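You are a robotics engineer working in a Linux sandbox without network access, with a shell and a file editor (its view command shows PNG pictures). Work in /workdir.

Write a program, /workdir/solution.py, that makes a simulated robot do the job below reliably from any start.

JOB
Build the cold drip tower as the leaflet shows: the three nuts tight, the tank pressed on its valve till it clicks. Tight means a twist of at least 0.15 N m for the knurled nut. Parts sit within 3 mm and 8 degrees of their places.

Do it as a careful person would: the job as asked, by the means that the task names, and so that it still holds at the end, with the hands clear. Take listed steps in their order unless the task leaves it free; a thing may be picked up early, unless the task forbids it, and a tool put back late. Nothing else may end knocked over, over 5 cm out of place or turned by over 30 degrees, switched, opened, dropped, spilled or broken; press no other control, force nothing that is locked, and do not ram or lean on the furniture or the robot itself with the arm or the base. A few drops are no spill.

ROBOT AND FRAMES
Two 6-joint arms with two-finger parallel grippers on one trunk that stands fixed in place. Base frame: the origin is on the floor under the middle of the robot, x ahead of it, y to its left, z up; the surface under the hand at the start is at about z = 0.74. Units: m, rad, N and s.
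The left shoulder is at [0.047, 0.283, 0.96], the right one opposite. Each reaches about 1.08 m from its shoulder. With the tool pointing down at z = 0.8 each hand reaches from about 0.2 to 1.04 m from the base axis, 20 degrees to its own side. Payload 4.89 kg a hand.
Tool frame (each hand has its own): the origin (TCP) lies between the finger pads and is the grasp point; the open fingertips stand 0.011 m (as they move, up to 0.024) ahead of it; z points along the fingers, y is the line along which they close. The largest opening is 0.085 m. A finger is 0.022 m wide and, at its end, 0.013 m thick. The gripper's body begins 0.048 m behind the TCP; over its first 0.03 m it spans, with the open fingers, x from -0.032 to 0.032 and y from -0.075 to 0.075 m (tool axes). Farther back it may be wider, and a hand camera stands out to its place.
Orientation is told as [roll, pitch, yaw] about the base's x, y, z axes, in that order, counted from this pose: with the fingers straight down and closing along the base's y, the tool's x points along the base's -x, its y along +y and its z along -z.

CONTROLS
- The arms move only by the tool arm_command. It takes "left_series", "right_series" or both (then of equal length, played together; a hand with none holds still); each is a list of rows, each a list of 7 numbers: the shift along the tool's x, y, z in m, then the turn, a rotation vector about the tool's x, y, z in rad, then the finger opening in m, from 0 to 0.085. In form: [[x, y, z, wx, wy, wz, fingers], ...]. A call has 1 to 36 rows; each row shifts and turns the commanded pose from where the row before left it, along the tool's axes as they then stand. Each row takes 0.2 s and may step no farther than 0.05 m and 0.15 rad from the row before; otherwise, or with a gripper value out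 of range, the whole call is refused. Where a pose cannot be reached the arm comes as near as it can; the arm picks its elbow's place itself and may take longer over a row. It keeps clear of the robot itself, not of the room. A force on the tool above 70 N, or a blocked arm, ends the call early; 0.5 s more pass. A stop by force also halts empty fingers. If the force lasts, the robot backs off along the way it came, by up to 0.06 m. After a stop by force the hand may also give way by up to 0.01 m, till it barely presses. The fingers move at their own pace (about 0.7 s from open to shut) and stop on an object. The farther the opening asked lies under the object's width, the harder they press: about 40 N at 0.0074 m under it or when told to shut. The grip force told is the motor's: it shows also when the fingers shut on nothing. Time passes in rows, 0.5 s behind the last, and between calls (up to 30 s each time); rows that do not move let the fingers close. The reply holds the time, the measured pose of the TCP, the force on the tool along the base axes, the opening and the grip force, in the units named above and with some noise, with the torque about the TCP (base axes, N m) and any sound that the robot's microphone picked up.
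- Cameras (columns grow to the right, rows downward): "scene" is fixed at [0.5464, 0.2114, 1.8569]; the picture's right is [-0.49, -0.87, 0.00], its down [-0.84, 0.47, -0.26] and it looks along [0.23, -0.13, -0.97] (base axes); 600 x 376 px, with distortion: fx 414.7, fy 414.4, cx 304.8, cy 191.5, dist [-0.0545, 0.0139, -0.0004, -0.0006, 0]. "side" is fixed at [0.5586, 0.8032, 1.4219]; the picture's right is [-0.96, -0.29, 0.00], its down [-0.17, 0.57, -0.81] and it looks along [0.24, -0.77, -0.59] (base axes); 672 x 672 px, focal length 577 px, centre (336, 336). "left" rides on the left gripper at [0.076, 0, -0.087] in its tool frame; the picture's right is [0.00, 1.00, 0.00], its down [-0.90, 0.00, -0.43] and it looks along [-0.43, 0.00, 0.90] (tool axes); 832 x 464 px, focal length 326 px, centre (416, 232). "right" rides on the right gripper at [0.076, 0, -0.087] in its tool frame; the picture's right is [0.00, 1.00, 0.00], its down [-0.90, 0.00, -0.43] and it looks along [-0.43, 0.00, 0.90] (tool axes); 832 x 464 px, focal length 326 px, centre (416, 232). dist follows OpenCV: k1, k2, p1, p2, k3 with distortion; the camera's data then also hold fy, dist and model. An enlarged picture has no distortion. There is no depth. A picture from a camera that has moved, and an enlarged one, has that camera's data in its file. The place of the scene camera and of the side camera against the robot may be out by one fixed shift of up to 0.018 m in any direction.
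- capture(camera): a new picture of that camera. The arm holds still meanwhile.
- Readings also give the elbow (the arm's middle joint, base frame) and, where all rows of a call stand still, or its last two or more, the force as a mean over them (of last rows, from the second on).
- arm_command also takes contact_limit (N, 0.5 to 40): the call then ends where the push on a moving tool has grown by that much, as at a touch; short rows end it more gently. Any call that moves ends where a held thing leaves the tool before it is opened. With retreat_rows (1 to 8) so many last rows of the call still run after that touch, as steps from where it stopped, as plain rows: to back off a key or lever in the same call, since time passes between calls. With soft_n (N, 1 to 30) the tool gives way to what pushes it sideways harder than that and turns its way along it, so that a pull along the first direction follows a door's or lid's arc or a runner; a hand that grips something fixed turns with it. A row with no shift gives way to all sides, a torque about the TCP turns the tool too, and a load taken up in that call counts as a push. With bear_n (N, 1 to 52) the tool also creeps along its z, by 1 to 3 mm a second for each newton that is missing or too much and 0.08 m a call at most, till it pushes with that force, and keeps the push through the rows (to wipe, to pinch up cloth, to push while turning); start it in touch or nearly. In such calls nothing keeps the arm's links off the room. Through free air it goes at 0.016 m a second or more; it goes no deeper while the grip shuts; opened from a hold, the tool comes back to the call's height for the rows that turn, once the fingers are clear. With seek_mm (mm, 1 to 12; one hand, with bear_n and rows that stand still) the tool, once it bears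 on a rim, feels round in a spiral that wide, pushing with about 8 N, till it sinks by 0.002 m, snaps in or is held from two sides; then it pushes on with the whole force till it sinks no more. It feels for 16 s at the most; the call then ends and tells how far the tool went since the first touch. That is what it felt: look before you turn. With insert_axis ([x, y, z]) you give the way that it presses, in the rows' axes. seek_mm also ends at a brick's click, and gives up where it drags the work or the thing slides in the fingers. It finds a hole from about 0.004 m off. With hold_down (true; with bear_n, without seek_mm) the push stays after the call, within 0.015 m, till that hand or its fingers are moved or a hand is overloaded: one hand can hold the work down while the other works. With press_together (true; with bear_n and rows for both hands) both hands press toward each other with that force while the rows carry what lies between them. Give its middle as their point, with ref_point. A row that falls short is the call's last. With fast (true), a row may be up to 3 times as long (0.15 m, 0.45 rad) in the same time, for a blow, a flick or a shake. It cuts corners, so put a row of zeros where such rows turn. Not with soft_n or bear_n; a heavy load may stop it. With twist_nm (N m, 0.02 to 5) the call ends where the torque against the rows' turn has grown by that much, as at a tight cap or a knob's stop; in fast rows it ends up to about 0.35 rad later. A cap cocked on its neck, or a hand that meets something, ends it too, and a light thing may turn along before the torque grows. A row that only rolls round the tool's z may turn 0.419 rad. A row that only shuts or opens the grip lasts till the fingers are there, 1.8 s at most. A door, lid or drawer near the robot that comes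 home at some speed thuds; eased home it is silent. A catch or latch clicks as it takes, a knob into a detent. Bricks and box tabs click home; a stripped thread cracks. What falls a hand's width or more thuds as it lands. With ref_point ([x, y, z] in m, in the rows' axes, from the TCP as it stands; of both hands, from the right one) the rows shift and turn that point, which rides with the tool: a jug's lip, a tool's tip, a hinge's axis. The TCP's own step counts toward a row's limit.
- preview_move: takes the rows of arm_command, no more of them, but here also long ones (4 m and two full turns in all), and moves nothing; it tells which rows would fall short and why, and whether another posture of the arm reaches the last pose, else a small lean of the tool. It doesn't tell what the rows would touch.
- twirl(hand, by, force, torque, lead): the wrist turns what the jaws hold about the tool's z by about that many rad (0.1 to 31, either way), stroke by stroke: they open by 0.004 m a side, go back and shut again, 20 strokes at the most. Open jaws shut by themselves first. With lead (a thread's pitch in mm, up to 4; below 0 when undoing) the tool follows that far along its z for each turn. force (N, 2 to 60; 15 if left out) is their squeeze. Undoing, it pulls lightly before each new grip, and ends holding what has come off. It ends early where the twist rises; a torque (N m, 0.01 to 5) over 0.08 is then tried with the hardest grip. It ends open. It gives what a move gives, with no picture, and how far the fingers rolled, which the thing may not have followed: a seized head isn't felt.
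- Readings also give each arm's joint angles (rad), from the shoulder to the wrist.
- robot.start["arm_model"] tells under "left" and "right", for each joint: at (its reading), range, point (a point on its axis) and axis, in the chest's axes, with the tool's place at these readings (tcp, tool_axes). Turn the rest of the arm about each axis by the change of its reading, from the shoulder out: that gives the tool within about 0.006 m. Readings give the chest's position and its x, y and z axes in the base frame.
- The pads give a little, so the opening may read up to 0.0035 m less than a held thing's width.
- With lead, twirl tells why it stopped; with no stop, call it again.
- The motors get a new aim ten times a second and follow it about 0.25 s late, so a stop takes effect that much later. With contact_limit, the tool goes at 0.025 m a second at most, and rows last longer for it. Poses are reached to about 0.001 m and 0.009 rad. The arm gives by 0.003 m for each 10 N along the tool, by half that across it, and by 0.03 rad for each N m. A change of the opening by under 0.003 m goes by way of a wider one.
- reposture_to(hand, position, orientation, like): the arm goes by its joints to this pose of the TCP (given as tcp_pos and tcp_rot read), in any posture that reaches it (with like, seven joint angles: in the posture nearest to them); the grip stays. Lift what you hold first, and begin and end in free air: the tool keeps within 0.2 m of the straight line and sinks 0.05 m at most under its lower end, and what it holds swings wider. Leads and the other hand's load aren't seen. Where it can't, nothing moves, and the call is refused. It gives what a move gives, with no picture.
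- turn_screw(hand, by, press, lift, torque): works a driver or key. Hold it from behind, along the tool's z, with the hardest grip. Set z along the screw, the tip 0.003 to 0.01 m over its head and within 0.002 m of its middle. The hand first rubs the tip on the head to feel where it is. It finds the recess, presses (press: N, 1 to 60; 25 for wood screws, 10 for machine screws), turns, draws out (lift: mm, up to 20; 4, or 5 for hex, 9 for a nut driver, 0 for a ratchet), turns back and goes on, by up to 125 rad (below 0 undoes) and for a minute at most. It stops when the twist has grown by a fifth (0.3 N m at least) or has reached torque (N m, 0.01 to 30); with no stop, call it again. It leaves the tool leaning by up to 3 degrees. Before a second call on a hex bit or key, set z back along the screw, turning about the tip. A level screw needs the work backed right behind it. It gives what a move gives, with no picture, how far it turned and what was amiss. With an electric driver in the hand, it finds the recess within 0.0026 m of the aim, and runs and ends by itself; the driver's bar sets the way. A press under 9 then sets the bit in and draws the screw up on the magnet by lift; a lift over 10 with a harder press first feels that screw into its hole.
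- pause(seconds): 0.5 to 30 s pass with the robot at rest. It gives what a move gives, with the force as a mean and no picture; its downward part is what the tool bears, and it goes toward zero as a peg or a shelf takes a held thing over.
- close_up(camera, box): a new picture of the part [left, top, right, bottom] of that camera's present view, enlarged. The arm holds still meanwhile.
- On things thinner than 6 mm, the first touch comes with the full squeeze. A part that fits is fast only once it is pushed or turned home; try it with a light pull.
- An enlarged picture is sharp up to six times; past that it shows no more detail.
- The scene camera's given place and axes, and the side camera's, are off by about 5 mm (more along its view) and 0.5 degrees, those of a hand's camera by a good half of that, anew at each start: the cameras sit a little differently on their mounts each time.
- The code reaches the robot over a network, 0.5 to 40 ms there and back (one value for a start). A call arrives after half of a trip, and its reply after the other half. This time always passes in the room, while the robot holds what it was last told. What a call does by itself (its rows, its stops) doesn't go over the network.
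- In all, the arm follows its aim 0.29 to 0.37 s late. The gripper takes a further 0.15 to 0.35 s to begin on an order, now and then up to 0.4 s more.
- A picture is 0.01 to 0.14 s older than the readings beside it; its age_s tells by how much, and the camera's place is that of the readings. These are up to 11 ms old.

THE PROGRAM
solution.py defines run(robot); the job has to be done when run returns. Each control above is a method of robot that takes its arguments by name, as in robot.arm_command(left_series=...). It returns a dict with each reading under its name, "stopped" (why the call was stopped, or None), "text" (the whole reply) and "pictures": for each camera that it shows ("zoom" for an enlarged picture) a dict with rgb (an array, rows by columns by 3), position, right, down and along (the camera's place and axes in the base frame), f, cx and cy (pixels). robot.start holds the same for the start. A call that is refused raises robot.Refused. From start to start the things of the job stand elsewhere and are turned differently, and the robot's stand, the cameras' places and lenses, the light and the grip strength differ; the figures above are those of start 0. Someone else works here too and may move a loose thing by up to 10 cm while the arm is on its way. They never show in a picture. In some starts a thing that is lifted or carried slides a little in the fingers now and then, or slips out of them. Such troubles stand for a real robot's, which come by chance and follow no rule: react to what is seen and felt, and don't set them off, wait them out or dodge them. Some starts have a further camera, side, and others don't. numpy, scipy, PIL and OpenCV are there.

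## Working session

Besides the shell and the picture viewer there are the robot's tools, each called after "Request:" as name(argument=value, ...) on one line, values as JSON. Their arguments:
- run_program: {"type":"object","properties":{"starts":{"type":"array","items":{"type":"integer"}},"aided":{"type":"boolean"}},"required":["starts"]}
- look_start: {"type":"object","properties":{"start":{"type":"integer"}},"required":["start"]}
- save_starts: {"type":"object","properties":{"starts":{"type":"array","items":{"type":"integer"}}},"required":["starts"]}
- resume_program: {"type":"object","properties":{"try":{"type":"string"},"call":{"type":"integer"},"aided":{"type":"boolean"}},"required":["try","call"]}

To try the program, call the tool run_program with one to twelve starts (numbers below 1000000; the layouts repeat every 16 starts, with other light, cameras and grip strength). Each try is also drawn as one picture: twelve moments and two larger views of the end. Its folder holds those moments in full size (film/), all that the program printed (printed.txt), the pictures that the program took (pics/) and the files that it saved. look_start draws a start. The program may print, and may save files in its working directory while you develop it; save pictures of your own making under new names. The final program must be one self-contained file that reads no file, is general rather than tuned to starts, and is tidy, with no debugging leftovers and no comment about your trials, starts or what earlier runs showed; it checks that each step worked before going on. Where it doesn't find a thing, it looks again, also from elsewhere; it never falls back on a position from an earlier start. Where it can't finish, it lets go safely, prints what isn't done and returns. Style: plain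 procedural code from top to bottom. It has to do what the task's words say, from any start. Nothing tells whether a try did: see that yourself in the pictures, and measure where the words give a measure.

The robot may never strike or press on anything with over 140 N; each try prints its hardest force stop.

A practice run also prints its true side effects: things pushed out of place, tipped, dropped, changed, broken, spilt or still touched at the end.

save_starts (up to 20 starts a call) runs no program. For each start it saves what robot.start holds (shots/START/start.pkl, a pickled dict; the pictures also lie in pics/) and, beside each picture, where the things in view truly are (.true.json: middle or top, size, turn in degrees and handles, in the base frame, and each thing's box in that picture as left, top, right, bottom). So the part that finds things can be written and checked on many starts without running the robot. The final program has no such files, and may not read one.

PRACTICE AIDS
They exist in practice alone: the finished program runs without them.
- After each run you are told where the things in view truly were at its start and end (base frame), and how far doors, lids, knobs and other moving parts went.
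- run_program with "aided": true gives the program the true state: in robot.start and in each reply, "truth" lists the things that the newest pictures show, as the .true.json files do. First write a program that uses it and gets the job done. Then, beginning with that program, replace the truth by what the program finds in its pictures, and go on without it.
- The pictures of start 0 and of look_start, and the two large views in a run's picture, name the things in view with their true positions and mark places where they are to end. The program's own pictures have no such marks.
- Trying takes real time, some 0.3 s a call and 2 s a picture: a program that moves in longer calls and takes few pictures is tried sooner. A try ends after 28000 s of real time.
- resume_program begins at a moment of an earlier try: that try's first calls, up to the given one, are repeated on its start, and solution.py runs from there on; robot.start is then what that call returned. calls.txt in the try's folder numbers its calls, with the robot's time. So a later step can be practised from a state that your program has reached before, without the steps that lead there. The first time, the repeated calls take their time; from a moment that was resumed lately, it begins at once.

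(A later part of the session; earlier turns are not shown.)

```bash
cd /workdir; cat dev/p8_steps.py dev/dbg.py dev/x1.py dev/tools.py dev/lg.sh dev/ed.py; cat dev/t16.py dev/t17.py
```

```text
# ---------------------------------------------------------------- making room

def spots_for(job, thing, yaw, floors):
    """The poses in which a part would stand wholly on one of these floors, each a map of room and a height."""
    rim = placed(upright(0, 0, 0, yaw), [(x, y, 0) for x, y in perimeter(max(thing.shape, key=lambda prism: prism[3]))[::4]])
    rim = np.vstack([rim, rim / 2, [[0, 0, 0]]])
    cells = np.argwhere((np.abs(GRID[::3, ::3, 1]) < 0.5) & (GRID[::3, ::3, 0] < 0.9)) * 3
    poses = []
    for room, height in floors:
        under = np.clip(cells[:, None] + np.round(rim[:, :2] / CELL).astype(int), 0, np.array(room.shape) - 1)
        poses += [upright(*GRID[i, j, :2], height, yaw) for i, j in cells[room[under[..., 0], under[..., 1]].min(1) > 0.007]]
    return poses


def gap_between(thing, pose, other):
    """About how far a part in this pose would be from another, seen from above."""
    points = placed(inverse(pose), points_of(other))
    return prism_distance(max(thing.shape, key=lambda prism: prism[3])[:6] + (-1, 1), points).min()


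def set_aside(job, thing):
    """Stands a part on a free spot that a hand reaches from straight above. Tells whether it did."""
    if not holds(job, thing) and choose_grasp(job, thing) is None:
        return False
    poses = spots_for(job, thing, yaw_of(thing.pose), [(job.table_room, TABLE), (job.tray_room, TABLE + 0.005)])
    spots, size = np.array([pose[0] for pose in poses]), max(prism[3] for prism in thing.shape)
    room = room_distance(job, spots + 0.021 * UP, [thing], floor=False) - size
    from_site = np.linalg.norm(spots - placed(job.site, [0, 0.015, 0]), axis=1) - size
    costs = 2 * np.clip(1 - room / 0.06, 0, 1) + 3 * np.clip(1 - from_site / 0.2, 0, 1) + 5 * np.abs(spots[:, 0] - 0.72)
    costs += np.linalg.norm(spots - thing.pose[0], axis=1)
    tried = []
    for k in np.argsort(costs):
        if room[k] > 0.012 and from_site[k] > 0.1 and len(tried) < 8 and all(np.linalg.norm(spots[k] - spot) > 0.04 for spot in tried):
            tried.append(spots[k])
            if move(job, thing, place_at(poses[k], 1 if 'deck' in thing.name else 24)):
                return True
    return False


def awkward_parts(job, steps, site):
    """The parts that would be under the base or out of the hands' reach, if the tower were built on this site."""
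    base, poses = job.things[0], [thing.pose for thing in job.things]
    awkward = [thing for thing, _ in steps if gap_between(base, site, thing) < 0.012]
    base.pose = site
    for thing in awkward:
        thing.pose = None
    for thing, place in steps:
        if thing.pose is not None and choose_grasp(job, thing) is None:
            awkward.append(thing)
        thing.pose = seat_of(place)
    for thing, pose in zip(job.things, poses):
        thing.pose = pose
    return awkward


def nut_reach(site):
    """The reach to spare for a hand that comes straight down on the farthest nut of a tower on this site."""
    over = [(placed(site, np.array([*POSTS[0], 290]) * MM), FINGERS_DOWN)]
    return max(body_balls(hand, postures_of(hand, over), np.zeros((1, 4)))[2][0] for hand in SIDE)


def choose_site(job, steps):
    """A pose for the base where both hands can work on the tower, and the parts that must make way for it."""
    base, options = job.things[0], []
    sites = [pose for pose in spots_for(job, base, -np.pi / 2, [(job.table_room, TABLE)])
             if pose[0][0] > 0.675 and abs(pose[0][1]) < 0.25 and nut_reach(pose) > 0.012]
    costs = np.zeros(len(sites))
    for k, site in enumerate(sites):
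        costs[k] = 4 * abs(site[0][0] - 0.735) + 3 * abs(site[0][1] - 0.04)
        for thing, _ in steps:
            away = thing.pose[0] - site[0]
            if abs(away[1]) < 0.2:
                gap = gap_between(base, site, thing)
                crowding = 1 if gap < 0.012 else 0.6 * max(1 - gap / 0.08, away[0] > 0 and abs(away[1]) < 0.09)
                costs[k] += crowding * (3 if thing.name == 'valve' or 'deck' in thing.name else 1)
    for k in np.argsort(costs):
        if len(options) < 3 and all(np.linalg.norm(sites[k][0] - site[0]) > 0.03 for site, _ in options):
            options.append((sites[k], awkward_parts(job, steps, sites[k])))
            if not options[-1][1]:
                break
    if not options:
        raise RuntimeError('there is no room for the tower')
    return min(options, key=lambda option: sum(3 if thing.name == 'valve' or 'deck' in thing.name else 1 for thing in option[1]))


# ---------------------------------------------------------------- the steps of the leaflet

def leaflet_steps(job):
    """Each part with its place, in the order of the leaflet."""
    base, carafe, dark_deck, cup, sieve, plate, pale_deck, valve, tank, lid = (named(job, name)[0] for name in (
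        'base', 'carafe', 'dark deck', 'cup', 'sieve', 'plate', 'pale deck', 'valve', 'tank', 'lid'))
    dark_legs, pale_legs = (sorted(named(job, name), key=lambda leg: -leg.pose[0][1]) for name in ('dark leg', 'pale leg'))
    steps = [(carafe, place_on([base], 20, 6.2, 6))]
    steps += [(leg, place_on([base], 20, 14, 12, 4, post)) for leg, post in zip(dark_legs, POSTS)]
    steps += [(dark_deck, place_on(dark_legs, 100, 24, 4, 1)), (cup, place_on([dark_deck], -14.3, 24.3, 5)),
              (sieve, place_on([cup], 4.3, 61.7, 3, tilt=0.55, short=20)), (plate, place_on([cup], 60, 6, 4))]
    steps += [(leg, place_on([under], 110, 14, 12, 4)) for leg, under in zip(pale_legs, dark_legs)]
    steps += [(pale_deck, place_on(pale_legs, 85, 22, 4, 1))]
    steps += [(nut, place_on([leg], 102, 5, 3, short=3.7)) for nut, leg in zip(named(job, 'nut'), pale_legs)]
    return steps + [(valve, place_on([pale_deck], -10.4, 20.4, 5)), (tank, place_on([valve], 31.8, 9.6, 5, short=7)),
                    (lid, place_on([tank], 70.7, 5.8, 4))]


def build(job):
    survey(job)
    base, steps = job.things[0], leaflet_steps(job)
    job.site, awkward = choose_site(job, steps)
    for thing, place in [(base, place_at(job.site, 1))] + steps:
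        awkward = [other for other in awkward if other is not thing and not set_aside(job, other)]
        for attempt in range(3):
            if move(job, thing, place):
                break
            if not set_aside(job, thing) or attempt == 2:
                raise RuntimeError(f'the {thing.name} does not go into its place')
        if thing.name == 'nut' and not tighten(job, thing, place.supports[0]):
            raise RuntimeError('a nut does not come tight')
        thing.built = True
        print(f'The {thing.name} is in place.')


def run(robot):
    names = [name for name in COLOURS for _ in range(3 if name in ('dark leg', 'pale leg', 'nut') else 1)]
    job = SimpleNamespace(robot=robot, reply=robot.start, searches=0, clicked=set(),
                          gap={hand: OPEN for hand in SIDE}, mount={hand: np.zeros(6) for hand in SIDE},
                          things=[SimpleNamespace(name=name, shape=SHAPES[name], pose=None, hand=None, built=False, barred=[]) for name in names])
    job.aim = {hand: tool_pose(job, hand) for hand in SIDE}
    try:
        build(job)
    except (RuntimeError, robot.Refused) as trouble:
        print(f'Stopped: {trouble}. Not in place:', ', '.join(thing.name for thing in job.things if not thing.built))
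    for thing in job.things:
        if holds(job, thing):
            straight(job, thing.hand, shifted(job.aim[thing.hand], UP * (TABLE - 0.01 - thing.pose[0][2])), 0.004, contact_limit=3)
            let_go(job, thing)
    for hand in SIDE:
        stand_back(job, hand)


import pickle, time, os, traceback
JOB = [None]
START = int(os.getcwd().split('start')[-1]) if 'start' in os.getcwd() else 0
NAMES={'tower base':'base','coffee carafe':'carafe','filter cup':'cup','filter sieve':'sieve','shower plate':'plate','drip valve':'valve','tank lid':'lid','knurled nut':'nut'}
def log(*a):
    with open('log.txt','a') as f: print('%4.0f'%(JOB[0].reply.get('time_s',0) if JOB[0] else 0),*a,file=f)
def mm(v,n=1): return '['+' '.join('%.*f'%(n,x*1000) for x in np.ravel(v))+']'
def ps(p): return '-' if p is None else '%s y%.1f l%.1f'%(mm(p[0]),np.degrees(yaw_of(p)),np.degrees(lean_of(p)))
def extra(r):
    return [l[:150] for l in r['text'].split('\n') if l and not l.startswith(('left_','right_','chest','time_s','left joints','right joints'))]
def brief(job,h,tag=''):
    st=job.reply
    log('   ',tag,h[0],mm(st[h+'_tcp_pos']),'F',st[h+'_wrist_force'],'T',st[h+'_wrist_torque'],'gap',st[h+'_finger_gap'],st[h+'_finger_force'],extra(st))
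def truth(job,thing):
    ts=[t for t in TRUTH if NAMES.get(t['name'],t['name'])==thing.name]
    if not ts or thing.pose is None: return ''
    t=min(ts,key=lambda t:np.linalg.norm(np.array(t['centre'])-thing.pose[0]-0.03*UP)); yaw=np.radians(t['yaw'])
    p=np.array([t['centre'][0],t['centre'][1],t['foot_top_z'][0]])-turn(UP*yaw)@[0,{'base':15.5,'dark deck':17.1,'pale deck':17.1}.get(thing.name,0)*MM,0]
    return 'TRUE%s y%.0f l%.0f'%(mm(p-thing.pose[0]),t['yaw'],t['tilt']) if np.linalg.norm(p-thing.pose[0])<0.03 else ''
def wrapf(name,after,before=None):
    f=globals()[name]
    def g(*a,**k):
        m=before(*a,**k) if before else None
        r=f(*a,**k); after(r,m,*a,**k); return r
    globals()[name]=g
Q=[]
wrapf('refit',lambda r,m,job,pics,thing,*a:Q.append('%s%.0f'%(thing.name[0],r.quality*100)))
wrapf('fit_held',lambda r,m,job,pics,thing:Q.append('H%.0f'%(r.quality*100)))
def _find(r,m,job,pics,thing,*a): del Q[m:]; Q.append('%s%.0f'%(thing.name[0],r.quality*100))
wrapf('find',_find,lambda *a:len(Q))
def qs():
    s=' '.join(Q); Q.clear(); return s
def _take(r,m,job,hand,reply,resync=False):
    JOB[0]=job
    e=[l for l in extra(reply) if ('heard' in l or 'left the tool' in l or 'short by' in l or ('stopped' in l and 'contact' not in l and 'as was asked' not in l))]
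    if 'fingers rolled' in reply['text'] or ('as was asked' in reply['text'] and job.things[11].hand): brief(job,hand,'TW')
    elif e: log('    !',hand,e)
wrapf('take_reply',_take)
def _survey(r,m,job):
    log('SURVEY',qs(),'cpu %.0f'%time.process_time(),mm(job.mount['left']),mm(job.mount['right']))
    pickle.dump(dict(things=[(t.name,t.pose) for t in job.things],mount=job.mount,white=job.white,table_room=job.table_room,tray_room=job.tray_room),open('survey.pkl','wb'))
wrapf('survey',_survey)
wrapf('choose_site',lambda r,m,job,steps:log('SITE',ps(r[0]),[t.name for t in r[1]],'cpu %.0f'%time.process_time()))
wrapf('move',lambda r,m,job,thing,place:log('  =>',r,thing.name,ps(thing.pose),'seat',mm(thing.pose[0]-seat_of(place)[0])),lambda job,thing,place:log('== MOVE',thing.name,ps(thing.pose),'to',ps(seat_of(place))))
wrapf('hover_over',lambda r,m,job,thing,hand,o:log('  hover',r,qs(),'d',mm(thing.pose[0]-m[0]),'l%.1f'%np.degrees(lean_of(thing.pose)),truth(job,thing)),lambda job,thing,hand,o:thing.pose)
wrapf('pick_up',lambda r,m,job,thing,hand,o:log('  pick',r,hand,'tilt %.0f'%np.degrees(o.tilt),qs(),'gap',job.reply[hand+'_finger_gap'],job.reply[hand+'_finger_force']),lambda job,thing,hand,o:thing.pose)
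wrapf('travel',lambda r,m,job,hand,goal,**k:r or log('    ! travel failed',hand,mm(goal[0]),job.reply.get('stopped')))
wrapf('watch',lambda r,m,*a,**k:r or log('    ! watch failed'))
wrapf('look_again',lambda r,m,job,thing:log('  look_again',thing.name,qs(),ps(thing.pose)))
PICS=[]
TRUTH=[]
DIS=[]
def _pic(r,m,job,hand,reply):
    TRUTH[:]=reply.get('truth',[])
wrapf('picture_of',_pic)
wrapf('look',lambda r,m,*a,**k:PICS.append(r))
NREC=[0]
def _measure(r,m,job,thing,place,hands):
    NREC[0]+=1; tgt=target_for(thing,place)
    log('  meas%d'%NREC[0],r,qs(),'moved',mm(thing.pose[0]-m[0][0]),'seat moved',mm(tgt[0]-m[1][0]),'off',mm(thing.pose[0]-tgt[0]),'y%.1f l%.1f'%(np.degrees(wrap(yaw_of(thing.pose)-yaw_of(tgt))),np.degrees(lean_of(thing.pose))),truth(job,thing))
    pickle.dump(dict(pics=[dict(p,image=cv2.imencode('.jpg',p['image'].round().astype(np.uint8),[1,95])[1]) for p in PICS[-len(hands):]],index=[t is thing for t in job.things].index(True),before=m[2],things=[(t.name,t.pose,t.hand) for t in job.things]),open('rec%03d.pkl'%NREC[0],'wb')); PICS.clear()
wrapf('measure',_measure,lambda job,thing,place,hands:(thing.pose,seat_of(place),[t.pose for t in job.things]))
wrapf('lower',lambda r,m,job,thing,place:log('  lower',mm(thing.pose[0]-seat_of(place)[0]),'from',mm(m),'F',job.reply.get((thing.hand or 'left')+'_wrist_force'),'stop' if job.reply['stopped'] else 'free'),lambda job,thing,place:thing.pose[0]-seat_of(place)[0])
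_run=run
def run(robot):
    try: _run(robot)
    except Exception: log(traceback.format_exc()); print('EXCEPTION')
    log('END cpu %.0f'%time.process_time())
class Counter:
    def __init__(s,robot): s.r=robot; s.n=0; s.start=robot.start; s.Refused=robot.Refused; s.last=0
    def __getattr__(s,name):
        def f(**k):
            s.n+=1; r=getattr(s.r,name)(**k)
            if name not in ('capture','close_up'): s.last=s.n
            return r
        return f
_run2=run
def run(robot): _run2(Counter(robot))
def dump_state(job,tag):
    d={k:v for k,v in vars(job).items() if k not in ('robot','reply')}
    pickle.dump(d,open('state%04d.pkl'%job.robot.last,'wb')); log('  STATE',job.robot.last,tag)
wrapf('move',lambda r,m,*a:None,lambda job,thing,place:dump_state(job,thing.name))
_t=tighten
def tighten(job,nut,leg):
    log('== TIGHTEN'); r=_t(job,nut,leg); log('  => tighten',r,'base',ps(job.things[0].pose)); return True
import sys,json,glob,pickle,os
from PIL import Image
for f in sorted(glob.glob('/workdir/dev/p[0-8]*_*.py')): exec(open(f).read())
def loadpic(png,mount=None,hand=None):
    d=json.load(open(png[:-4]+'.json')); rgb=np.array(Image.open(png).convert('RGB'))
    R=Rotation.from_matrix(np.array([d['right'],d['down'],d['along']]).T).as_matrix()
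    return dict(pose=(np.array(d['position']),R),camera=on_mount((np.array(d['position']),R),np.zeros(6) if mount is None else mount),f=d['f'],cx=d['cx'],cy=d['cy'],mount=np.zeros(6) if mount is None else mount,rgb=rgb,image=cv2.GaussianBlur(rgb.astype(np.float32),(0,0),0.7),hands=[(hand_shape(OPEN),chain((np.array(d['position']),R),inverse(CAMERA)))],hand=hand or ('left' if 'left' in png else 'right'))
def draw(pic,items,others=(),up=1):
    im=(255*(pic['rgb']/255.)**0.7).astype(np.uint8)
    im=cv2.resize(im,None,fx=up,fy=up,interpolation=cv2.INTER_CUBIC)
    for k,(shape,pose) in enumerate(items):
        pts=visible_edges(pic,shape,pose,list(others)+[it for j,it in enumerate(items) if j!=k])[0]
        if len(pts)==0: continue
        for u,v in (project(pic,placed(pose,pts))+0.5)*up-0.5:
            cv2.circle(im,(int(u*16),int(v*16)),14,[(0,255,255),(255,0,255),(0,255,0)][k%3],-1,cv2.LINE_AA,4)
    return im
def crop(im,pic,P,half,up=1):
    u,v=(project(pic,np.array([P]))[0]*up).astype(int)
    big=np.pad(im,((half,half),(half,half),(0,0)))
    u=np.clip(u,0,im.shape[1]); v=np.clip(v,0,im.shape[0])
    return big[v:v+2*half,u:u+2*half][::-1,::-1]
def sheet(ims,cols,out='/workdir/pics/m1.png'):
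    h=max(i.shape[0] for i in ims); w=max(i.shape[1] for i in ims)
    W=np.zeros((h*((len(ims)+cols-1)//cols),w*cols,3),np.uint8)
    for k,i in enumerate(ims): W[(k//cols)*h:(k//cols)*h+i.shape[0],(k%cols)*w:(k%cols)*w+i.shape[1]]=i
    Image.fromarray(W).save(out)
NAMES={'tower base':'base','coffee carafe':'carafe','filter cup':'cup','filter sieve':'sieve','shower plate':'plate','drip valve':'valve','tank lid':'lid','knurled nut':'nut'}
def true_pose(t):
    n=NAMES.get(t['name'],t['name']); yaw=np.radians(t['yaw'])
    off={'base':15.5,'dark deck':17.1,'pale deck':17.1}.get(n,0)*MM
    p=np.array([t['centre'][0],t['centre'][1],t['foot_top_z'][0]])-turn(UP*yaw)@[0,off,0]
    return n,(p,turn(UP*yaw))
def truths(s):
    seen={}
    for f in sorted(glob.glob(f'/workdir/shots/{s%16}/pics/*.true.json')):
        for t in json.load(open(f))['things']: seen[(t['name'],tuple(t['centre']))]=t
    return [true_pose(t) for t in seen.values()]
def refine_shape(name,groups,params,iters=4):
    """groups: list of (pics,pose); params: list of lists of (prism,field) that change together"""
    shape=[list(p) for p in SHAPES[name]]; poses=[g[1] for g in groups]
    for it in range(iters):
        A=[];b=[];w=[]; n=len(params); G=len(groups)
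        for gi,(pics,_) in enumerate(groups):
            pose=poses[gi]
            for pic in pics:
                eye=pic['camera'][0]; le=placed(inverse(pose),eye)
                pts,tan=model_edges(shape,le); own=np.concatenate([[k]*len(model_edges([p],le)[0]) for k,p in enumerate(shape)])
                seen=in_view(pic,placed(pose,pts),[(shape,pose)]+pic['hands'])
                if seen.sum()<5: continue
                pts,tan,own=pts[seen],tan[seen],own[seen]
                width=[0.9,0.6,0.35,0.25,0.25,0.25][it]*MM
                P,N,S=edge_profiles(pic,(pts,tan),pose,3*width); off,wt=edge_offsets(S,3*width,width)
                J=np.zeros((len(P),n+4*G)); Nl=N@pose[1]
                for k,grp in enumerate(params):
                    for (pi,fld) in grp:
                        m=own==pi; pr=shape[pi]
                        if fld=='r':
                            flat=np.abs(tan[:,2])<0.5
                            out=np.where(flat[:,None],np.cross(tan,UP),unit((pts-[pr[1],pr[2],0])*[1,1,0]))
                            J[m,k]+=(out*Nl).sum(1)[m]
                        elif fld in('z0','z1'):
                            z=pr[6 if fld=='z0' else 7]; J[m&(np.abs(pts[:,2]-z)<1e-6),k]+=Nl[m&(np.abs(pts[:,2]-z)<1e-6),2]
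                        elif fld=='x': J[m,k]+=Nl[m,0]*np.sign(pr[1])
                        elif fld=='y': J[m,k]+=Nl[m,1]
                J[:,n+4*gi:n+4*gi+3]=N; J[:,n+4*gi+3]=np.cross(P-pose[0],N)[:,2]
                A.append(J); b.append(off); w.append(wt)
        A=np.vstack(A); b=np.concatenate(b); w=np.concatenate(w)
        reg=np.diag([0.3]*n+[0.01,0.01,0.3,1e-5]*G)
        d=np.linalg.solve((A.T*w)@A+reg,(A.T*w)@b)
        for k,grp in enumerate(params):
            for pi,fld in grp:
                pr=shape[pi]
                if fld=='r': pr[3]+=d[k];pr[4]+=d[k];pr[5]=max(pr[5]+d[k],0.0002) if pr[5]>0.001 else pr[5]
                elif fld=='x': pr[1]+=d[k]*np.sign(pr[1])
                else: pr[{'y':2,'z0':6,'z1':7}[fld]]+=d[k]
        for gi in range(G):
            e=d[n+4*gi:n+4*gi+4]; poses[gi]=(poses[gi][0]+e[:3],turn(UP*e[3])@poses[gi][1])
    print(name,'pose',np.round(poses[0][0],4))
    for p in shape: print('   ',p[0],np.round(np.array(p[1:])*1000,2))
    return shape,poses

def loadrec(run,k):
    r=pickle.load(open(f'/workdir/runs/{run}/rec{k:02d}.pkl','rb'))
    for p in r['pics']: p['rgb']=p['image']; p['image']=p['image'].astype(np.float32)
    return r
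def show(p): return (255*(p['rgb']/255.)**0.7).astype(np.uint8)[::-1,::-1]
def runpic(run,name):
    V=pickle.load(open(f'/workdir/runs/{run}/survey.pkl','rb')); f=f'/workdir/runs/{run}/pics/{name}.png'
    d=json.load(open(f[:-4]+'.json')); hand=('left' if 'left' in name else 'right') if 'zoom' not in name else None
    return V,f
def drawq(pic,found,up=1):
    im=cv2.resize((255*(np.clip(pic['image'],0,255)/255.)**0.7).astype(np.uint8),None,fx=up,fy=up,interpolation=cv2.INTER_CUBIC)
    for f in found:
        for p,own,planes,w in f.marks:
            if p['image'] is not pic['image']: continue
            P=placed(f.pose,own); e=np.abs((placed(inverse(p['camera']),P)*planes).sum(1)); fine=max(1.5*pixel_size(p,f.pose[0]),0.3*MM)
            for (u,v),good in zip((project(pic,P)+0.5)*up-0.5,(w>0.05)&(e<0.7*fine)): cv2.circle(im,(int(u*16),int(v*16)),20,(0,255,0) if good else (255,0,0),-1,cv2.LINE_AA,4)
    return im[::-1,::-1]
def rec(run,k):
    r=pickle.load(open(f'/workdir/runs/{run}/rec{k:03d}.pkl','rb'))
    for p in r['pics']: p['rgb']=cv2.imdecode(p['image'],1); p['image']=p['rgb'].astype(np.float32)
    r['job']=SimpleNamespace(things=[SimpleNamespace(name=n,shape=SHAPES[n],pose=p,hand=h) for n,p,h in r['things']]); r['thing']=r['job'].things[r['index']]
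    return r
def state(run,tag,nth=0):
    n=[int(l.split()[2]) for l in open(f'/workdir/runs/{run}/log.txt') if 'STATE' in l and l.strip().endswith(tag)][nth]
    job=SimpleNamespace(**pickle.load(open(f'/workdir/runs/{run}/state{n:04d}.pkl','rb')))
    job.reply={h+'_finger_gap':job.gap[h] for h in SIDE}
    return job
#!/bin/bash
# lg.sh run [from-pattern] [lines]
f=/workdir/runs/$1/log.txt
sed 's/ True / /; s/\[-0\.0/[0.0/g; s/ -0\.0/ 0.0/g; s/stopped in row [0-9]* ([a-z]* hand): //; s/; the commanded pose[^"]*//; s/the force on the tool changed by as much as was asked/contact/' $f | grep -A${3:-400} -m1 "${2:-SURVEY}" | cut -c1-${4:-200}
def sub(f,*pairs):
    s=open(f).read()
    for a,b in zip(pairs[::2],pairs[1::2]):
        assert a in s,(f,a); s=s.replace(a,b)
    open(f,'w').write(s)
exec(open('/workdir/dev/t15.py').read().split("if __name__=='__main__':\n  out={}\n  for s in map")[0])
for s in map(int,sys.argv[1:]):
    pics=old_survey(s); job=mkjob(pics)
    for t,(k,q) in zip(job.things,pickle.load(open(f'/tmp/found{s}.pkl','rb'))):
        c=[p for n,p in truths(s) if n==k]; t.pose=c[0] if k in('plate','sieve') else q; t.built=False
        if 'leg' in k: t.pose=upright(*q[0],-np.pi/2)
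    map_ground(job,pics); t0=time.process_time()
    steps=leaflet_steps(job); site,aw=choose_site(job,steps)
    print(s,(site[0]*1000).round(),[(t.name,*(t.pose[0][:2]*1000).round().astype(int).tolist()) for t in aw],'%.0fs'%(time.process_time()-t0))
# dry run with the survey replaced by stored poses and all fits succeeding
import sys,os,json,glob,pickle
s=int(sys.argv[1]); os.makedirs('/tmp/f_start%d'%s,exist_ok=True); os.chdir('/tmp/f_start%d'%s); open('log.txt','w')
src=open('/workdir/dev/t6.py').read().split('for v in')[0]; exec(src)
V=pickle.load(open(sys.argv[2],'rb')) if len(sys.argv)>2 else None
def survey(job):
    JOB[0]=job
    pics=take_round(job)
    for t,(k,q) in zip(job.things,V['things']): t.pose=q
    job.table_room,job.tray_room=V['table_room'],V['tray_room']
def fit(pictures,shape,pose,*a,**k): return SimpleNamespace(pose=pose,quality=0.9,marks=[])
_ac=Fake.arm_command
def ac(s,**k):
    job=JOB[0]
    for h in SIDE:
        rows=k.get(h+'_series')
        if rows and 'contact_limit' in k and STOP[0] is not None: k[h+'_series']=[list(np.array(STOP[0])/36)+[0,0,0,rows[0][6]]]*36
    r=_ac(s,**k)
    for h in SIDE:
        if k.get(h+'_series') and WID[0] and WID[0][0]==h and r[h+'_finger_gap']<WID[0][1]: r[h+'_finger_gap']=WID[0][1]-0.002
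    return r
STOP=[None];WID=[None];Fake.arm_command=ac
_pu=pick_up
def pick_up(job,thing,hand,o): WID[0]=(hand,o.width); return _pu(job,thing,hand,o)
def lower(job,thing,place): straight(job,thing.hand,shifted(job.aim[thing.hand],-UP*(thing.pose[0][2]-seat_of(place)[0][2]))); return 0
_lg=let_go
def let_go(job,thing): WID[0]=None; _lg(job,thing)
def press_home(job,t): return True
def tighten(job,t,l): return True
run(Fake()); os.system("grep -v 'meas[0-9]\\|lower\\|=> True' log.txt | cut -c1-110")
```

View /workdir/start0/pics/000_side.png

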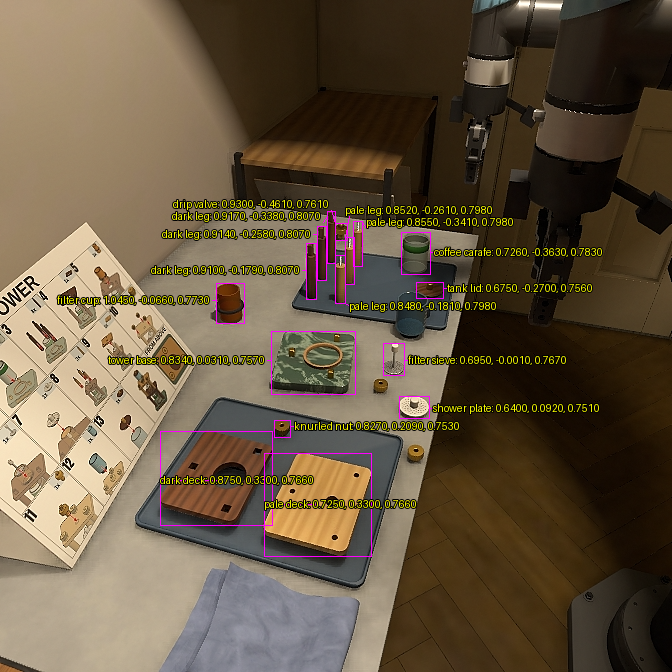

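```bash
cd /workdir; dev/lg.sh 025_start45 SURVEY 400 170 | grep -v STATE | tail -120; ls runs/025_start45 | head -30
```

```text
 590   meas30 H93 d91 d82 moved [0.0 -0.1 -0.7] seat moved [-1.1 0.5 0.9] off [-0.2 2.9 24.9] y0.1 l0.2 TRUE[0.4 0.1 -0.2] y-1 l0
 596   meas31 H92 d94 d88 moved [0.4 0.1 -0.4] seat moved [-0.1 0.1 1.0] off [0.9 0.0 15.7] y0.1 l0.3 TRUE[0.3 -0.1 0.1] y-1 l0
 605   lower [0.2 0.1 -0.2] from [0.0 -0.3 17.5] F [0.5, -0.7, 1.3] stop
 610   meas32 p95 d90 d90 moved [-0.2 0.1 0.4] seat moved [-0.1 0.2 -0.1] off [-0.1 0.0 0.5] y-0.2 l0.1 TRUE[0.4 -0.2 -0.7] y-1 l0
 610   => pale leg [666.6 36.2 870.7] y179.1 l0.1 seat [-0.1 0.0 0.5]
 610 == MOVE pale leg [866.0 -345.0 746.1] y90.1 l0.0 to [668.4 -69.6 868.3] y90.0 l0.0
 617   hover p98 p98 d [-0.8 0.0 -0.4] l0.2 TRUE[0.8 0.0 -0.7] y-90 l0
 630   pick right tilt 0  gap 0.0195 38.7
 638   meas33 H96 d92 d69 moved [0.7 0.1 -0.5] seat moved [-1.0 1.1 1.4] off [0.2 -0.1 25.3] y-0.2 l0.5 TRUE[0.4 -0.4 0.0] y-90 l0
 645   meas34 H96 d84 d79 moved [-0.2 -0.2 0.3] seat moved [-0.1 -0.1 0.6] off [0.4 0.1 16.2] y-0.5 l0.1 TRUE[0.3 0.5 -0.6] y-90 l0
 653   lower [0.4 -0.6 0.2] from [-0.1 0.2 16.9] F [0.5, -0.4, 1.6] stop
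 658   meas35 p94 d89 d84 moved [0.2 -0.2 0.2] seat moved [-0.1 0.1 -0.3] off [0.3 -0.3 0.6] y-0.1 l0.0 TRUE[0.6 -0.2 -0.6] y-89 l0
 658   => pale leg [667.4 -68.8 870.6] y90.3 l0.0 seat [0.3 -0.3 0.6]
 658 == MOVE pale deck [707.7 330.0 762.1] y-90.1 l0.6 to [687.4 -16.3 954.8] y-89.6 l0.0
 664   hover p95 p96 d [-1.1 0.0 -0.9] l0.1 TRUE[1.4 0.0 -0.2] y-90 l0
 675   pick left tilt 45  gap 0.0603 34.4
 686   meas36 H93 d96 p97 p85 p89 moved [-0.5 -0.2 -0.1] seat moved [0.1 0.1 0.0] off [-1.8 0.0 37.8] y-1.2 l0.4 TRUE[0.2 0.4 -0.6] y-91 l1
 692   meas37 H93 d89 p98 p93 p97 moved [0.1 -0.3 0.0] seat moved [-0.1 -0.1 0.1] off [0.4 0.1 24.7] y-0.1 l0.4 TRUE[0.1 0.2 -0.6] y-90 l0
 704   lower [0.3 -0.4 0.5] from [0.1 0.2 24.1] F [0.8, 0.7, 1.0] stop
 708   meas38 p79 d97 p84 p83 p98 moved [-0.4 -0.8 0.2] seat moved [-0.1 -0.2 0.0] off [-0.3 -0.6 0.3] y0.4 l0.1 TRUE[0.9 -0.3 -0.1] y-89 l0
 708   => pale deck [687.0 -17.0 955.1] y-89.4 l0.1 seat [-0.3 -0.6 0.3]
 708 == MOVE nut [845.6 -65.4 739.2] y0.1 l4.8 to [743.7 -16.3 972.1] y90.5 l0.0
 716   hover n84 n81 d [0.4 0.4 -0.6] l4.8 TRUE[-0.9 -1.0 1.4] y113 l0
 730   pick right tilt 15  gap 0.0237 39.0
 751   meas39 H89 p87 p92 moved [-1.8 0.0 1.8] seat moved [0.2 0.3 -0.2] off [-4.5 -0.2 19.6] y0.0 l0.9 TRUE[0.7 0.2 -0.5] y6 l2
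 755   meas40 H83 p82 p98 moved [0.1 0.1 0.0] seat moved [-0.2 0.1 0.1] off [0.1 -0.1 7.4] y0.0 l1.3 TRUE[1.2 0.0 -0.5] y6 l1
 762   lower [-0.4 -0.5 -1.0] from [0.3 -0.2 7.5] F [0.2, 0.1, 0.7] stop
 766   meas41 n88 p82 p100 moved [-0.6 -0.7 -1.0] seat moved [-0.3 -0.8 0.0] off [-0.3 0.0 -1.0] y0.0 l0.7 TRUE[0.9 -0.3 -0.1] y6 l0
 766   => nut [743.1 -16.7 971.1] y-104.7 l0.7 seat [-0.3 0.0 -1.0]
 766 == TIGHTEN
 841     TW r [743.1 -15.4 997.6] F [0.1, -0.2, 0.1] T [0.0, 0.02, 0.01] gap 0.0355 0.0 ['fingers rolled: 18.326', 'strokes: 7']
 848   meas42 n74 p90 p95 moved [-0.6 1.5 0.4] seat moved [-0.9 1.3 -0.2] off [-0.1 0.3 3.3] y0.0 l0.9 TRUE[0.6 -0.9 -0.1] y41 l0
 928     TW r [742.0 -16.0 996.0] F [0.2, 0.1, -0.3] T [0.01, 0.01, 0.01] gap 0.0342 0.1 ['fingers rolled: 18.326', 'strokes: 7']
 934   meas43 n71 p82 p92 moved [-0.2 -0.4 -1.1] seat moved [-0.4 -0.7 -1.0] off [0.1 0.5 1.3] y0.0 l0.8 TRUE[0.7 -0.4 0.0] y69 l0
 965     TW r [742.5 -15.4 994.6] F [0.1, 0.0, 0.1] T [0.03, 0.01, 0.02] gap 0.0352 0.1 ['fingers rolled: 1.972', 'strokes: 3', 'stopped: the twist at the wrist rose to t
 971   meas44 n82 p89 p67 moved [0.4 -1.0 0.6] seat moved [1.1 -0.2 0.2] off [-0.5 -0.3 1.4] y0.0 l0.7 TRUE[1.3 0.6 -0.3] y-30 l0
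 971   => tighten base [691.2 -18.7 735.9] y-90.5 l0.6
 971 == MOVE nut [899.2 35.0 739.7] y0.1 l4.6 to [667.9 35.4 971.4] y179.2 l0.0
 986   hover n71 n93 d [-0.7 -0.8 -0.8] l1.4 
1000   pick left tilt 30  gap 0.0232 37.0
1012   meas45 H72 p77 p89 moved [-1.3 0.0 1.6] seat moved [-0.3 -1.1 0.1] off [-3.6 -0.6 16.9] y0.0 l0.9 
1019   meas46 H68 p72 p86 moved [-0.9 0.4 0.2] seat moved [0.4 -0.6 -0.2] off [-1.2 0.8 7.9] y0.0 l0.4 
1025   lower [-1.4 -0.1 6.4] from [-0.3 -0.3 6.5] F [-0.1, 0.5, 1.1] stop
1026   meas47 H71 p73 p94 moved [0.3 -0.2 0.1] seat moved [0.4 1.2 0.0] off [-0.8 -2.5 10.8] y0.0 l0.3 
1030   meas48 H65 p71 p94 moved [-0.1 0.2 -0.1] seat moved [0.0 0.1 1.0] off [0.2 -0.1 5.9] y0.0 l0.6 
1036   lower [-0.5 0.2 5.3] from [0.4 0.1 7.8] F [-0.4, 0.4, 0.2] stop
1037   meas49 H69 p76 p83 moved [0.0 0.0 -0.1] seat moved [-0.5 0.1 -1.0] off [0.7 -0.5 12.9] y0.0 l0.6 
1044   meas50 H64 p77 p97 moved [0.6 -0.3 -0.1] seat moved [0.0 0.0 1.0] off [0.6 0.1 6.9] y0.0 l0.5 
1050   lower [0.2 0.9 5.1] from [0.0 0.8 7.2] F [0.7, 0.3, -0.3] stop
1052   meas51 H70 p70 p83 moved [-0.9 0.4 0.3] seat moved [0.1 0.0 -1.1] off [-0.7 1.4 12.4] y0.0 l0.9 
1055   meas52 H67 p71 p92 moved [0.1 -0.3 0.0] seat moved [-0.3 -0.1 0.2] off [1.1 -0.8 7.0] y0.0 l0.4 
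1062   lower [0.0 -1.3 6.2] from [0.8 -0.7 7.8] F [0.6, -0.6, 1.4] stop
1063   meas53 H72 p73 p89 moved [0.6 0.1 -0.2] seat moved [0.1 0.2 -0.1] off [1.1 -1.4 10.7] y0.0 l0.3 
1069   meas54 H70 p70 p97 moved [-0.4 0.3 0.1] seat moved [0.4 0.1 0.9] off [-1.2 -0.8 6.4] y0.0 l0.3 
1074   lower [-1.1 -1.5 5.2] from [-0.9 -0.5 7.1] F [0.1, 0.1, 0.7] stop
1075   meas55 H72 p76 p90 moved [0.2 -0.4 0.2] seat moved [-0.6 -0.2 -0.7] off [0.5 -1.9 11.7] y0.0 l0.4 
1082   meas56 H67 p77 p85 moved [-0.2 0.0 -0.2] seat moved [-0.3 0.0 0.0] off [0.4 0.9 7.6] y0.0 l0.4 
1092   lower [0.1 0.4 6.2] from [-0.3 0.4 7.9] F [0.2, -0.1, 1.4] stop
1093   meas57 H74 p72 p90 moved [0.2 -0.4 0.0] seat moved [0.0 0.0 0.1] off [-0.8 0.2 10.1] y0.0 l0.4 
1093   => False nut [666.4 35.3 981.5] y29.3 l0.4 seat [-0.8 0.2 10.1]
1093 == MOVE nut [666.4 35.3 981.5] y29.3 l0.4 to [724.0 200.0 745.0] y29.3 l0.0
1102   meas58 H98 moved [0.0 0.5 -0.2] seat moved [0.0 0.0 0.0] off [0.0 -0.6 14.7] y0.0 l0.2 
1110   lower [-0.1 0.1 0.5] from [0.1 0.0 2.8] F [1.4, -0.1, -0.5] stop
1114   meas59 n93 moved [1.5 -0.2 -1.2] seat moved [0.0 0.0 0.0] off [1.5 -0.2 -1.2] y0.0 l1.2 
1114   => nut [725.5 199.8 743.8] y44.6 l1.2 seat [1.5 -0.2 -1.2]
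1114 == MOVE nut [725.5 199.8 743.8] y44.6 l1.2 to [667.2 35.1 971.4] y180.0 l0.0
1118   hover n88 n92 d [-0.3 0.2 -0.2] l2.2 
1132   pick left tilt 0  gap 0.0221 40.7
1143   meas60 H78 p90 p89 moved [-0.9 0.3 1.6] seat moved [0.9 0.4 0.3] off [-3.8 -0.1 20.0] y0.0 l0.8 
1147   meas61 H86 p92 p98 moved [0.4 0.1 -0.3] seat moved [-0.1 0.0 0.0] off [0.3 0.5 7.9] y0.0 l0.3 
1156   lower [-0.7 -0.2 -0.9] from [0.0 -0.4 8.0] F [-0.2, 0.8, 0.9] stop
1159   meas62 n77 p87 p100 moved [-0.2 -0.8 -0.6] seat moved [-0.4 -0.7 0.0] off [0.2 0.0 -0.5] y0.0 l1.3 
1159   => nut [667.8 34.7 971.1] y29.9 l1.3 seat [0.2 0.0 -0.5]
1159 == TIGHTEN
1241     TW r [669.5 35.5 999.5] F [0.3, -0.2, 0.1] T [0.0, 0.01, 0.0] gap 0.0344 0.1 ['fingers rolled: 18.326', 'strokes: 7']
1247   meas63 n79 p84 p99 moved [0.1 1.2 -1.5] seat moved [-0.4 1.0 0.5] off [0.7 0.1 3.0] y0.0 l0.9 
1331     TW r [667.7 34.6 994.9] F [1.2, -0.3, -1.1] T [0.01, 0.02, 0.01] gap 0.0354 0.0 ['fingers rolled: 18.326', 'strokes: 7']
1336   meas64 n71 p75 p91 moved [-0.4 0.7 0.4] seat moved [-0.7 -0.3 -0.7] off [0.9 1.1 1.1] y0.0 l0.9 
1367     TW r [668.1 36.3 995.1] F [-0.8, -0.6, -0.3] T [0.0, 0.02, 0.01] gap 0.0353 0.0 ['fingers rolled: 2.094', 'strokes: 3', 'stopped: the twist at the wrist rose to 
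1373   meas65 n84 p91 p100 moved [-0.5 -1.0 0.0] seat moved [0.5 0.2 0.0] off [-0.1 -0.1 0.9] y0.0 l0.3 
1373   => tighten base [691.3 -19.2 736.4] y-89.2 l0.9
1373 == MOVE nut [804.3 140.6 739.2] y0.0 l5.7 to [668.9 -70.3 971.4] y91.2 l0.0
1383   hover n62 n77 d [-0.2 -0.2 -0.6] l1.6 
1394   pick False left tilt 0  gap 0.0419 0.1
1399   hover n76 n88 d [-1.0 0.4 -0.6] l4.7 
1412   pick left tilt 0  gap 0.0235 38.7
1426   meas66 H80 p79 p83 moved [-0.5 -0.5 1.9] seat moved [-1.1 1.8 0.6] off [0.8 -2.2 22.1] y0.0 l4.0 
1433   meas67 H80 p78 p84 moved [0.3 0.0 0.1] seat moved [-0.6 0.1 0.3] off [1.5 -0.4 6.8] y0.0 l0.2 
1442   lower [-0.6 -0.2 -1.4] from [-0.1 -0.3 8.0] F [-0.3, 0.6, -0.5] stop
1446   meas68 n77 p86 p100 moved [-0.3 0.1 -1.2] seat moved [-0.6 -0.1 -0.4] off [0.3 0.2 -0.8] y0.0 l0.6 
1446   => nut [666.8 -68.3 971.1] y45.9 l0.6 seat [0.3 0.2 -0.8]
1446 == TIGHTEN
1528     TW l [667.6 -68.6 999.2] F [-0.4, -0.7, 0.2] T [0.01, 0.03, 0.0] gap 0.0355 0.1 ['fingers rolled: 18.326', 'strokes: 7']
1534   meas69 n84 p85 p100 moved [1.1 0.7 -1.3] seat moved [1.4 0.7 -0.4] off [-0.1 0.2 3.6] y0.0 l0.3 
1618     TW l [666.9 -67.2 996.4] F [0.1, -0.4, -0.3] T [0.04, 0.01, 0.0] gap 0.0343 0.2 ['fingers rolled: 18.326', 'strokes: 7']
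1624   meas70 n89 p90 p100 moved [0.0 -0.3 -1.5] seat moved [-0.1 -0.2 -0.3] off [-0.1 0.2 0.9] y0.0 l0.5 
1660     TW l [667.6 -66.1 995.6] F [0.4, 0.8, -0.4] T [0.02, 0.01, 0.02] gap 0.0351 0.2 ['fingers rolled: 2.094', 'strokes: 3', 'stopped: the twist at the wrist rose to 
1666   meas71 n77 p69 p100 moved [-1.5 -0.5 -0.6] seat moved [-0.1 -0.6 0.0] off [-1.5 0.3 1.0] y0.0 l0.3 
1666   => tighten base [693.0 -17.3 735.2] y-88.6 l1.3
1666 == MOVE valve [770.2 -458.7 739.6] y0.0 l1.2 to [687.1 -17.1 944.8] y-88.4 l0.0
1675   hover v98 v99 d [-1.1 0.1 0.6] l0.2 TRUE[0.8 0.6 -0.1] y161 l0
1689   pick right tilt 0  gap 0.0317 37.1
1699   meas72 H77 p89 moved [-0.7 0.0 0.3] seat moved [-0.3 -0.2 0.2] off [1.4 2.8 35.5] y0.0 l0.6 TRUE[0.8 -0.4 -0.5] y-166 l1
1707   meas73 H78 p89 moved [-0.2 0.0 -0.3] seat moved [0.3 0.0 -0.1] off [-0.7 0.0 22.3] y0.0 l0.7 TRUE[1.5 0.3 -0.2] y-166 l0
1718   lower [-0.1 0.2 0.3] from [0.4 -0.1 22.6] F [0.4, 0.1, 0.3] stop
1721   meas74 v83 p90 moved [-0.3 0.0 -0.2] seat moved [0.1 0.0 0.0] off [-0.4 0.0 -0.2] y0.0 l1.6 TRUE[1.2 0.4 0.3] y-166 l0
1721   => valve [686.8 -17.4 944.7] y32.8 l1.6 seat [-0.4 0.0 -0.2]
1721 == MOVE tank [693.9 -309.9 745.0] y0.1 l0.2 to [687.7 -17.3 976.5] y32.8 l0.0
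1728   hover t90 t90 d [0.2 -0.3 0.2] l0.3 
1746   pick right tilt 0  gap 0.0572 38.0
1755   meas75 H74 p89 v70 moved [0.4 -0.5 2.4] seat moved [0.4 0.0 -0.4] off [-0.3 -0.5 27.0] y0.0 l0.9 
1759   meas76 H71 p87 v79 moved [-0.7 -0.2 -0.9] seat moved [-0.2 0.2 -0.1] off [-0.4 -0.6 11.2] y0.0 l0.9 
1768     TW r [687.8 -16.2 1045.3] F [-0.3, -0.3, -1.0] T [0.04, 0.01, 0.01] gap 0.0572 37.5 ['heard: snap', "contact"]
1768   lower [-0.2 0.8 2.9] from [-0.1 0.0 11.4] F [-0.3, -0.3, -1.0] stop
1770     TW r [687.5 -16.5 1045.2] F [-1.0, 0.0, 0.6] T [0.02, 0.03, 0.01] gap 0.0572 37.5 ["contact"]
1782   meas77 t70 p86 v79 moved [0.4 0.5 1.8] seat moved [0.6 -0.3 -0.1] off [-0.3 0.8 2.0] y0.0 l0.3 
1782   => tank [688.2 -16.6 977.8] y17.6 l0.3 seat [-0.3 0.8 2.0]
1782 == MOVE lid [1114.8 -306.5 739.9] y-0.0 l0.9 to [687.9 -16.7 1048.5] y17.6 l0.0
1782   => False lid [1114.8 -306.5 739.9] y-0.0 l0.9 seat [426.9 -289.8 -308.7]
1789 END cpu 145
calls.txt
film
film.png
log.txt
pics
printed.txt
rec001.pkl
rec002.pkl
rec003.pkl
rec004.pkl
rec005.pkl
rec006.pkl
rec007.pkl
rec008.pkl
rec009.pkl
rec010.pkl
rec011.pkl
rec012.pkl
rec013.pkl
rec014.pkl
rec015.pkl
rec016.pkl
rec017.pkl
rec018.pkl
rec019.pkl
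rec020.pkl
rec021.pkl
rec022.pkl
rec023.pkl
rec024.pkl
```

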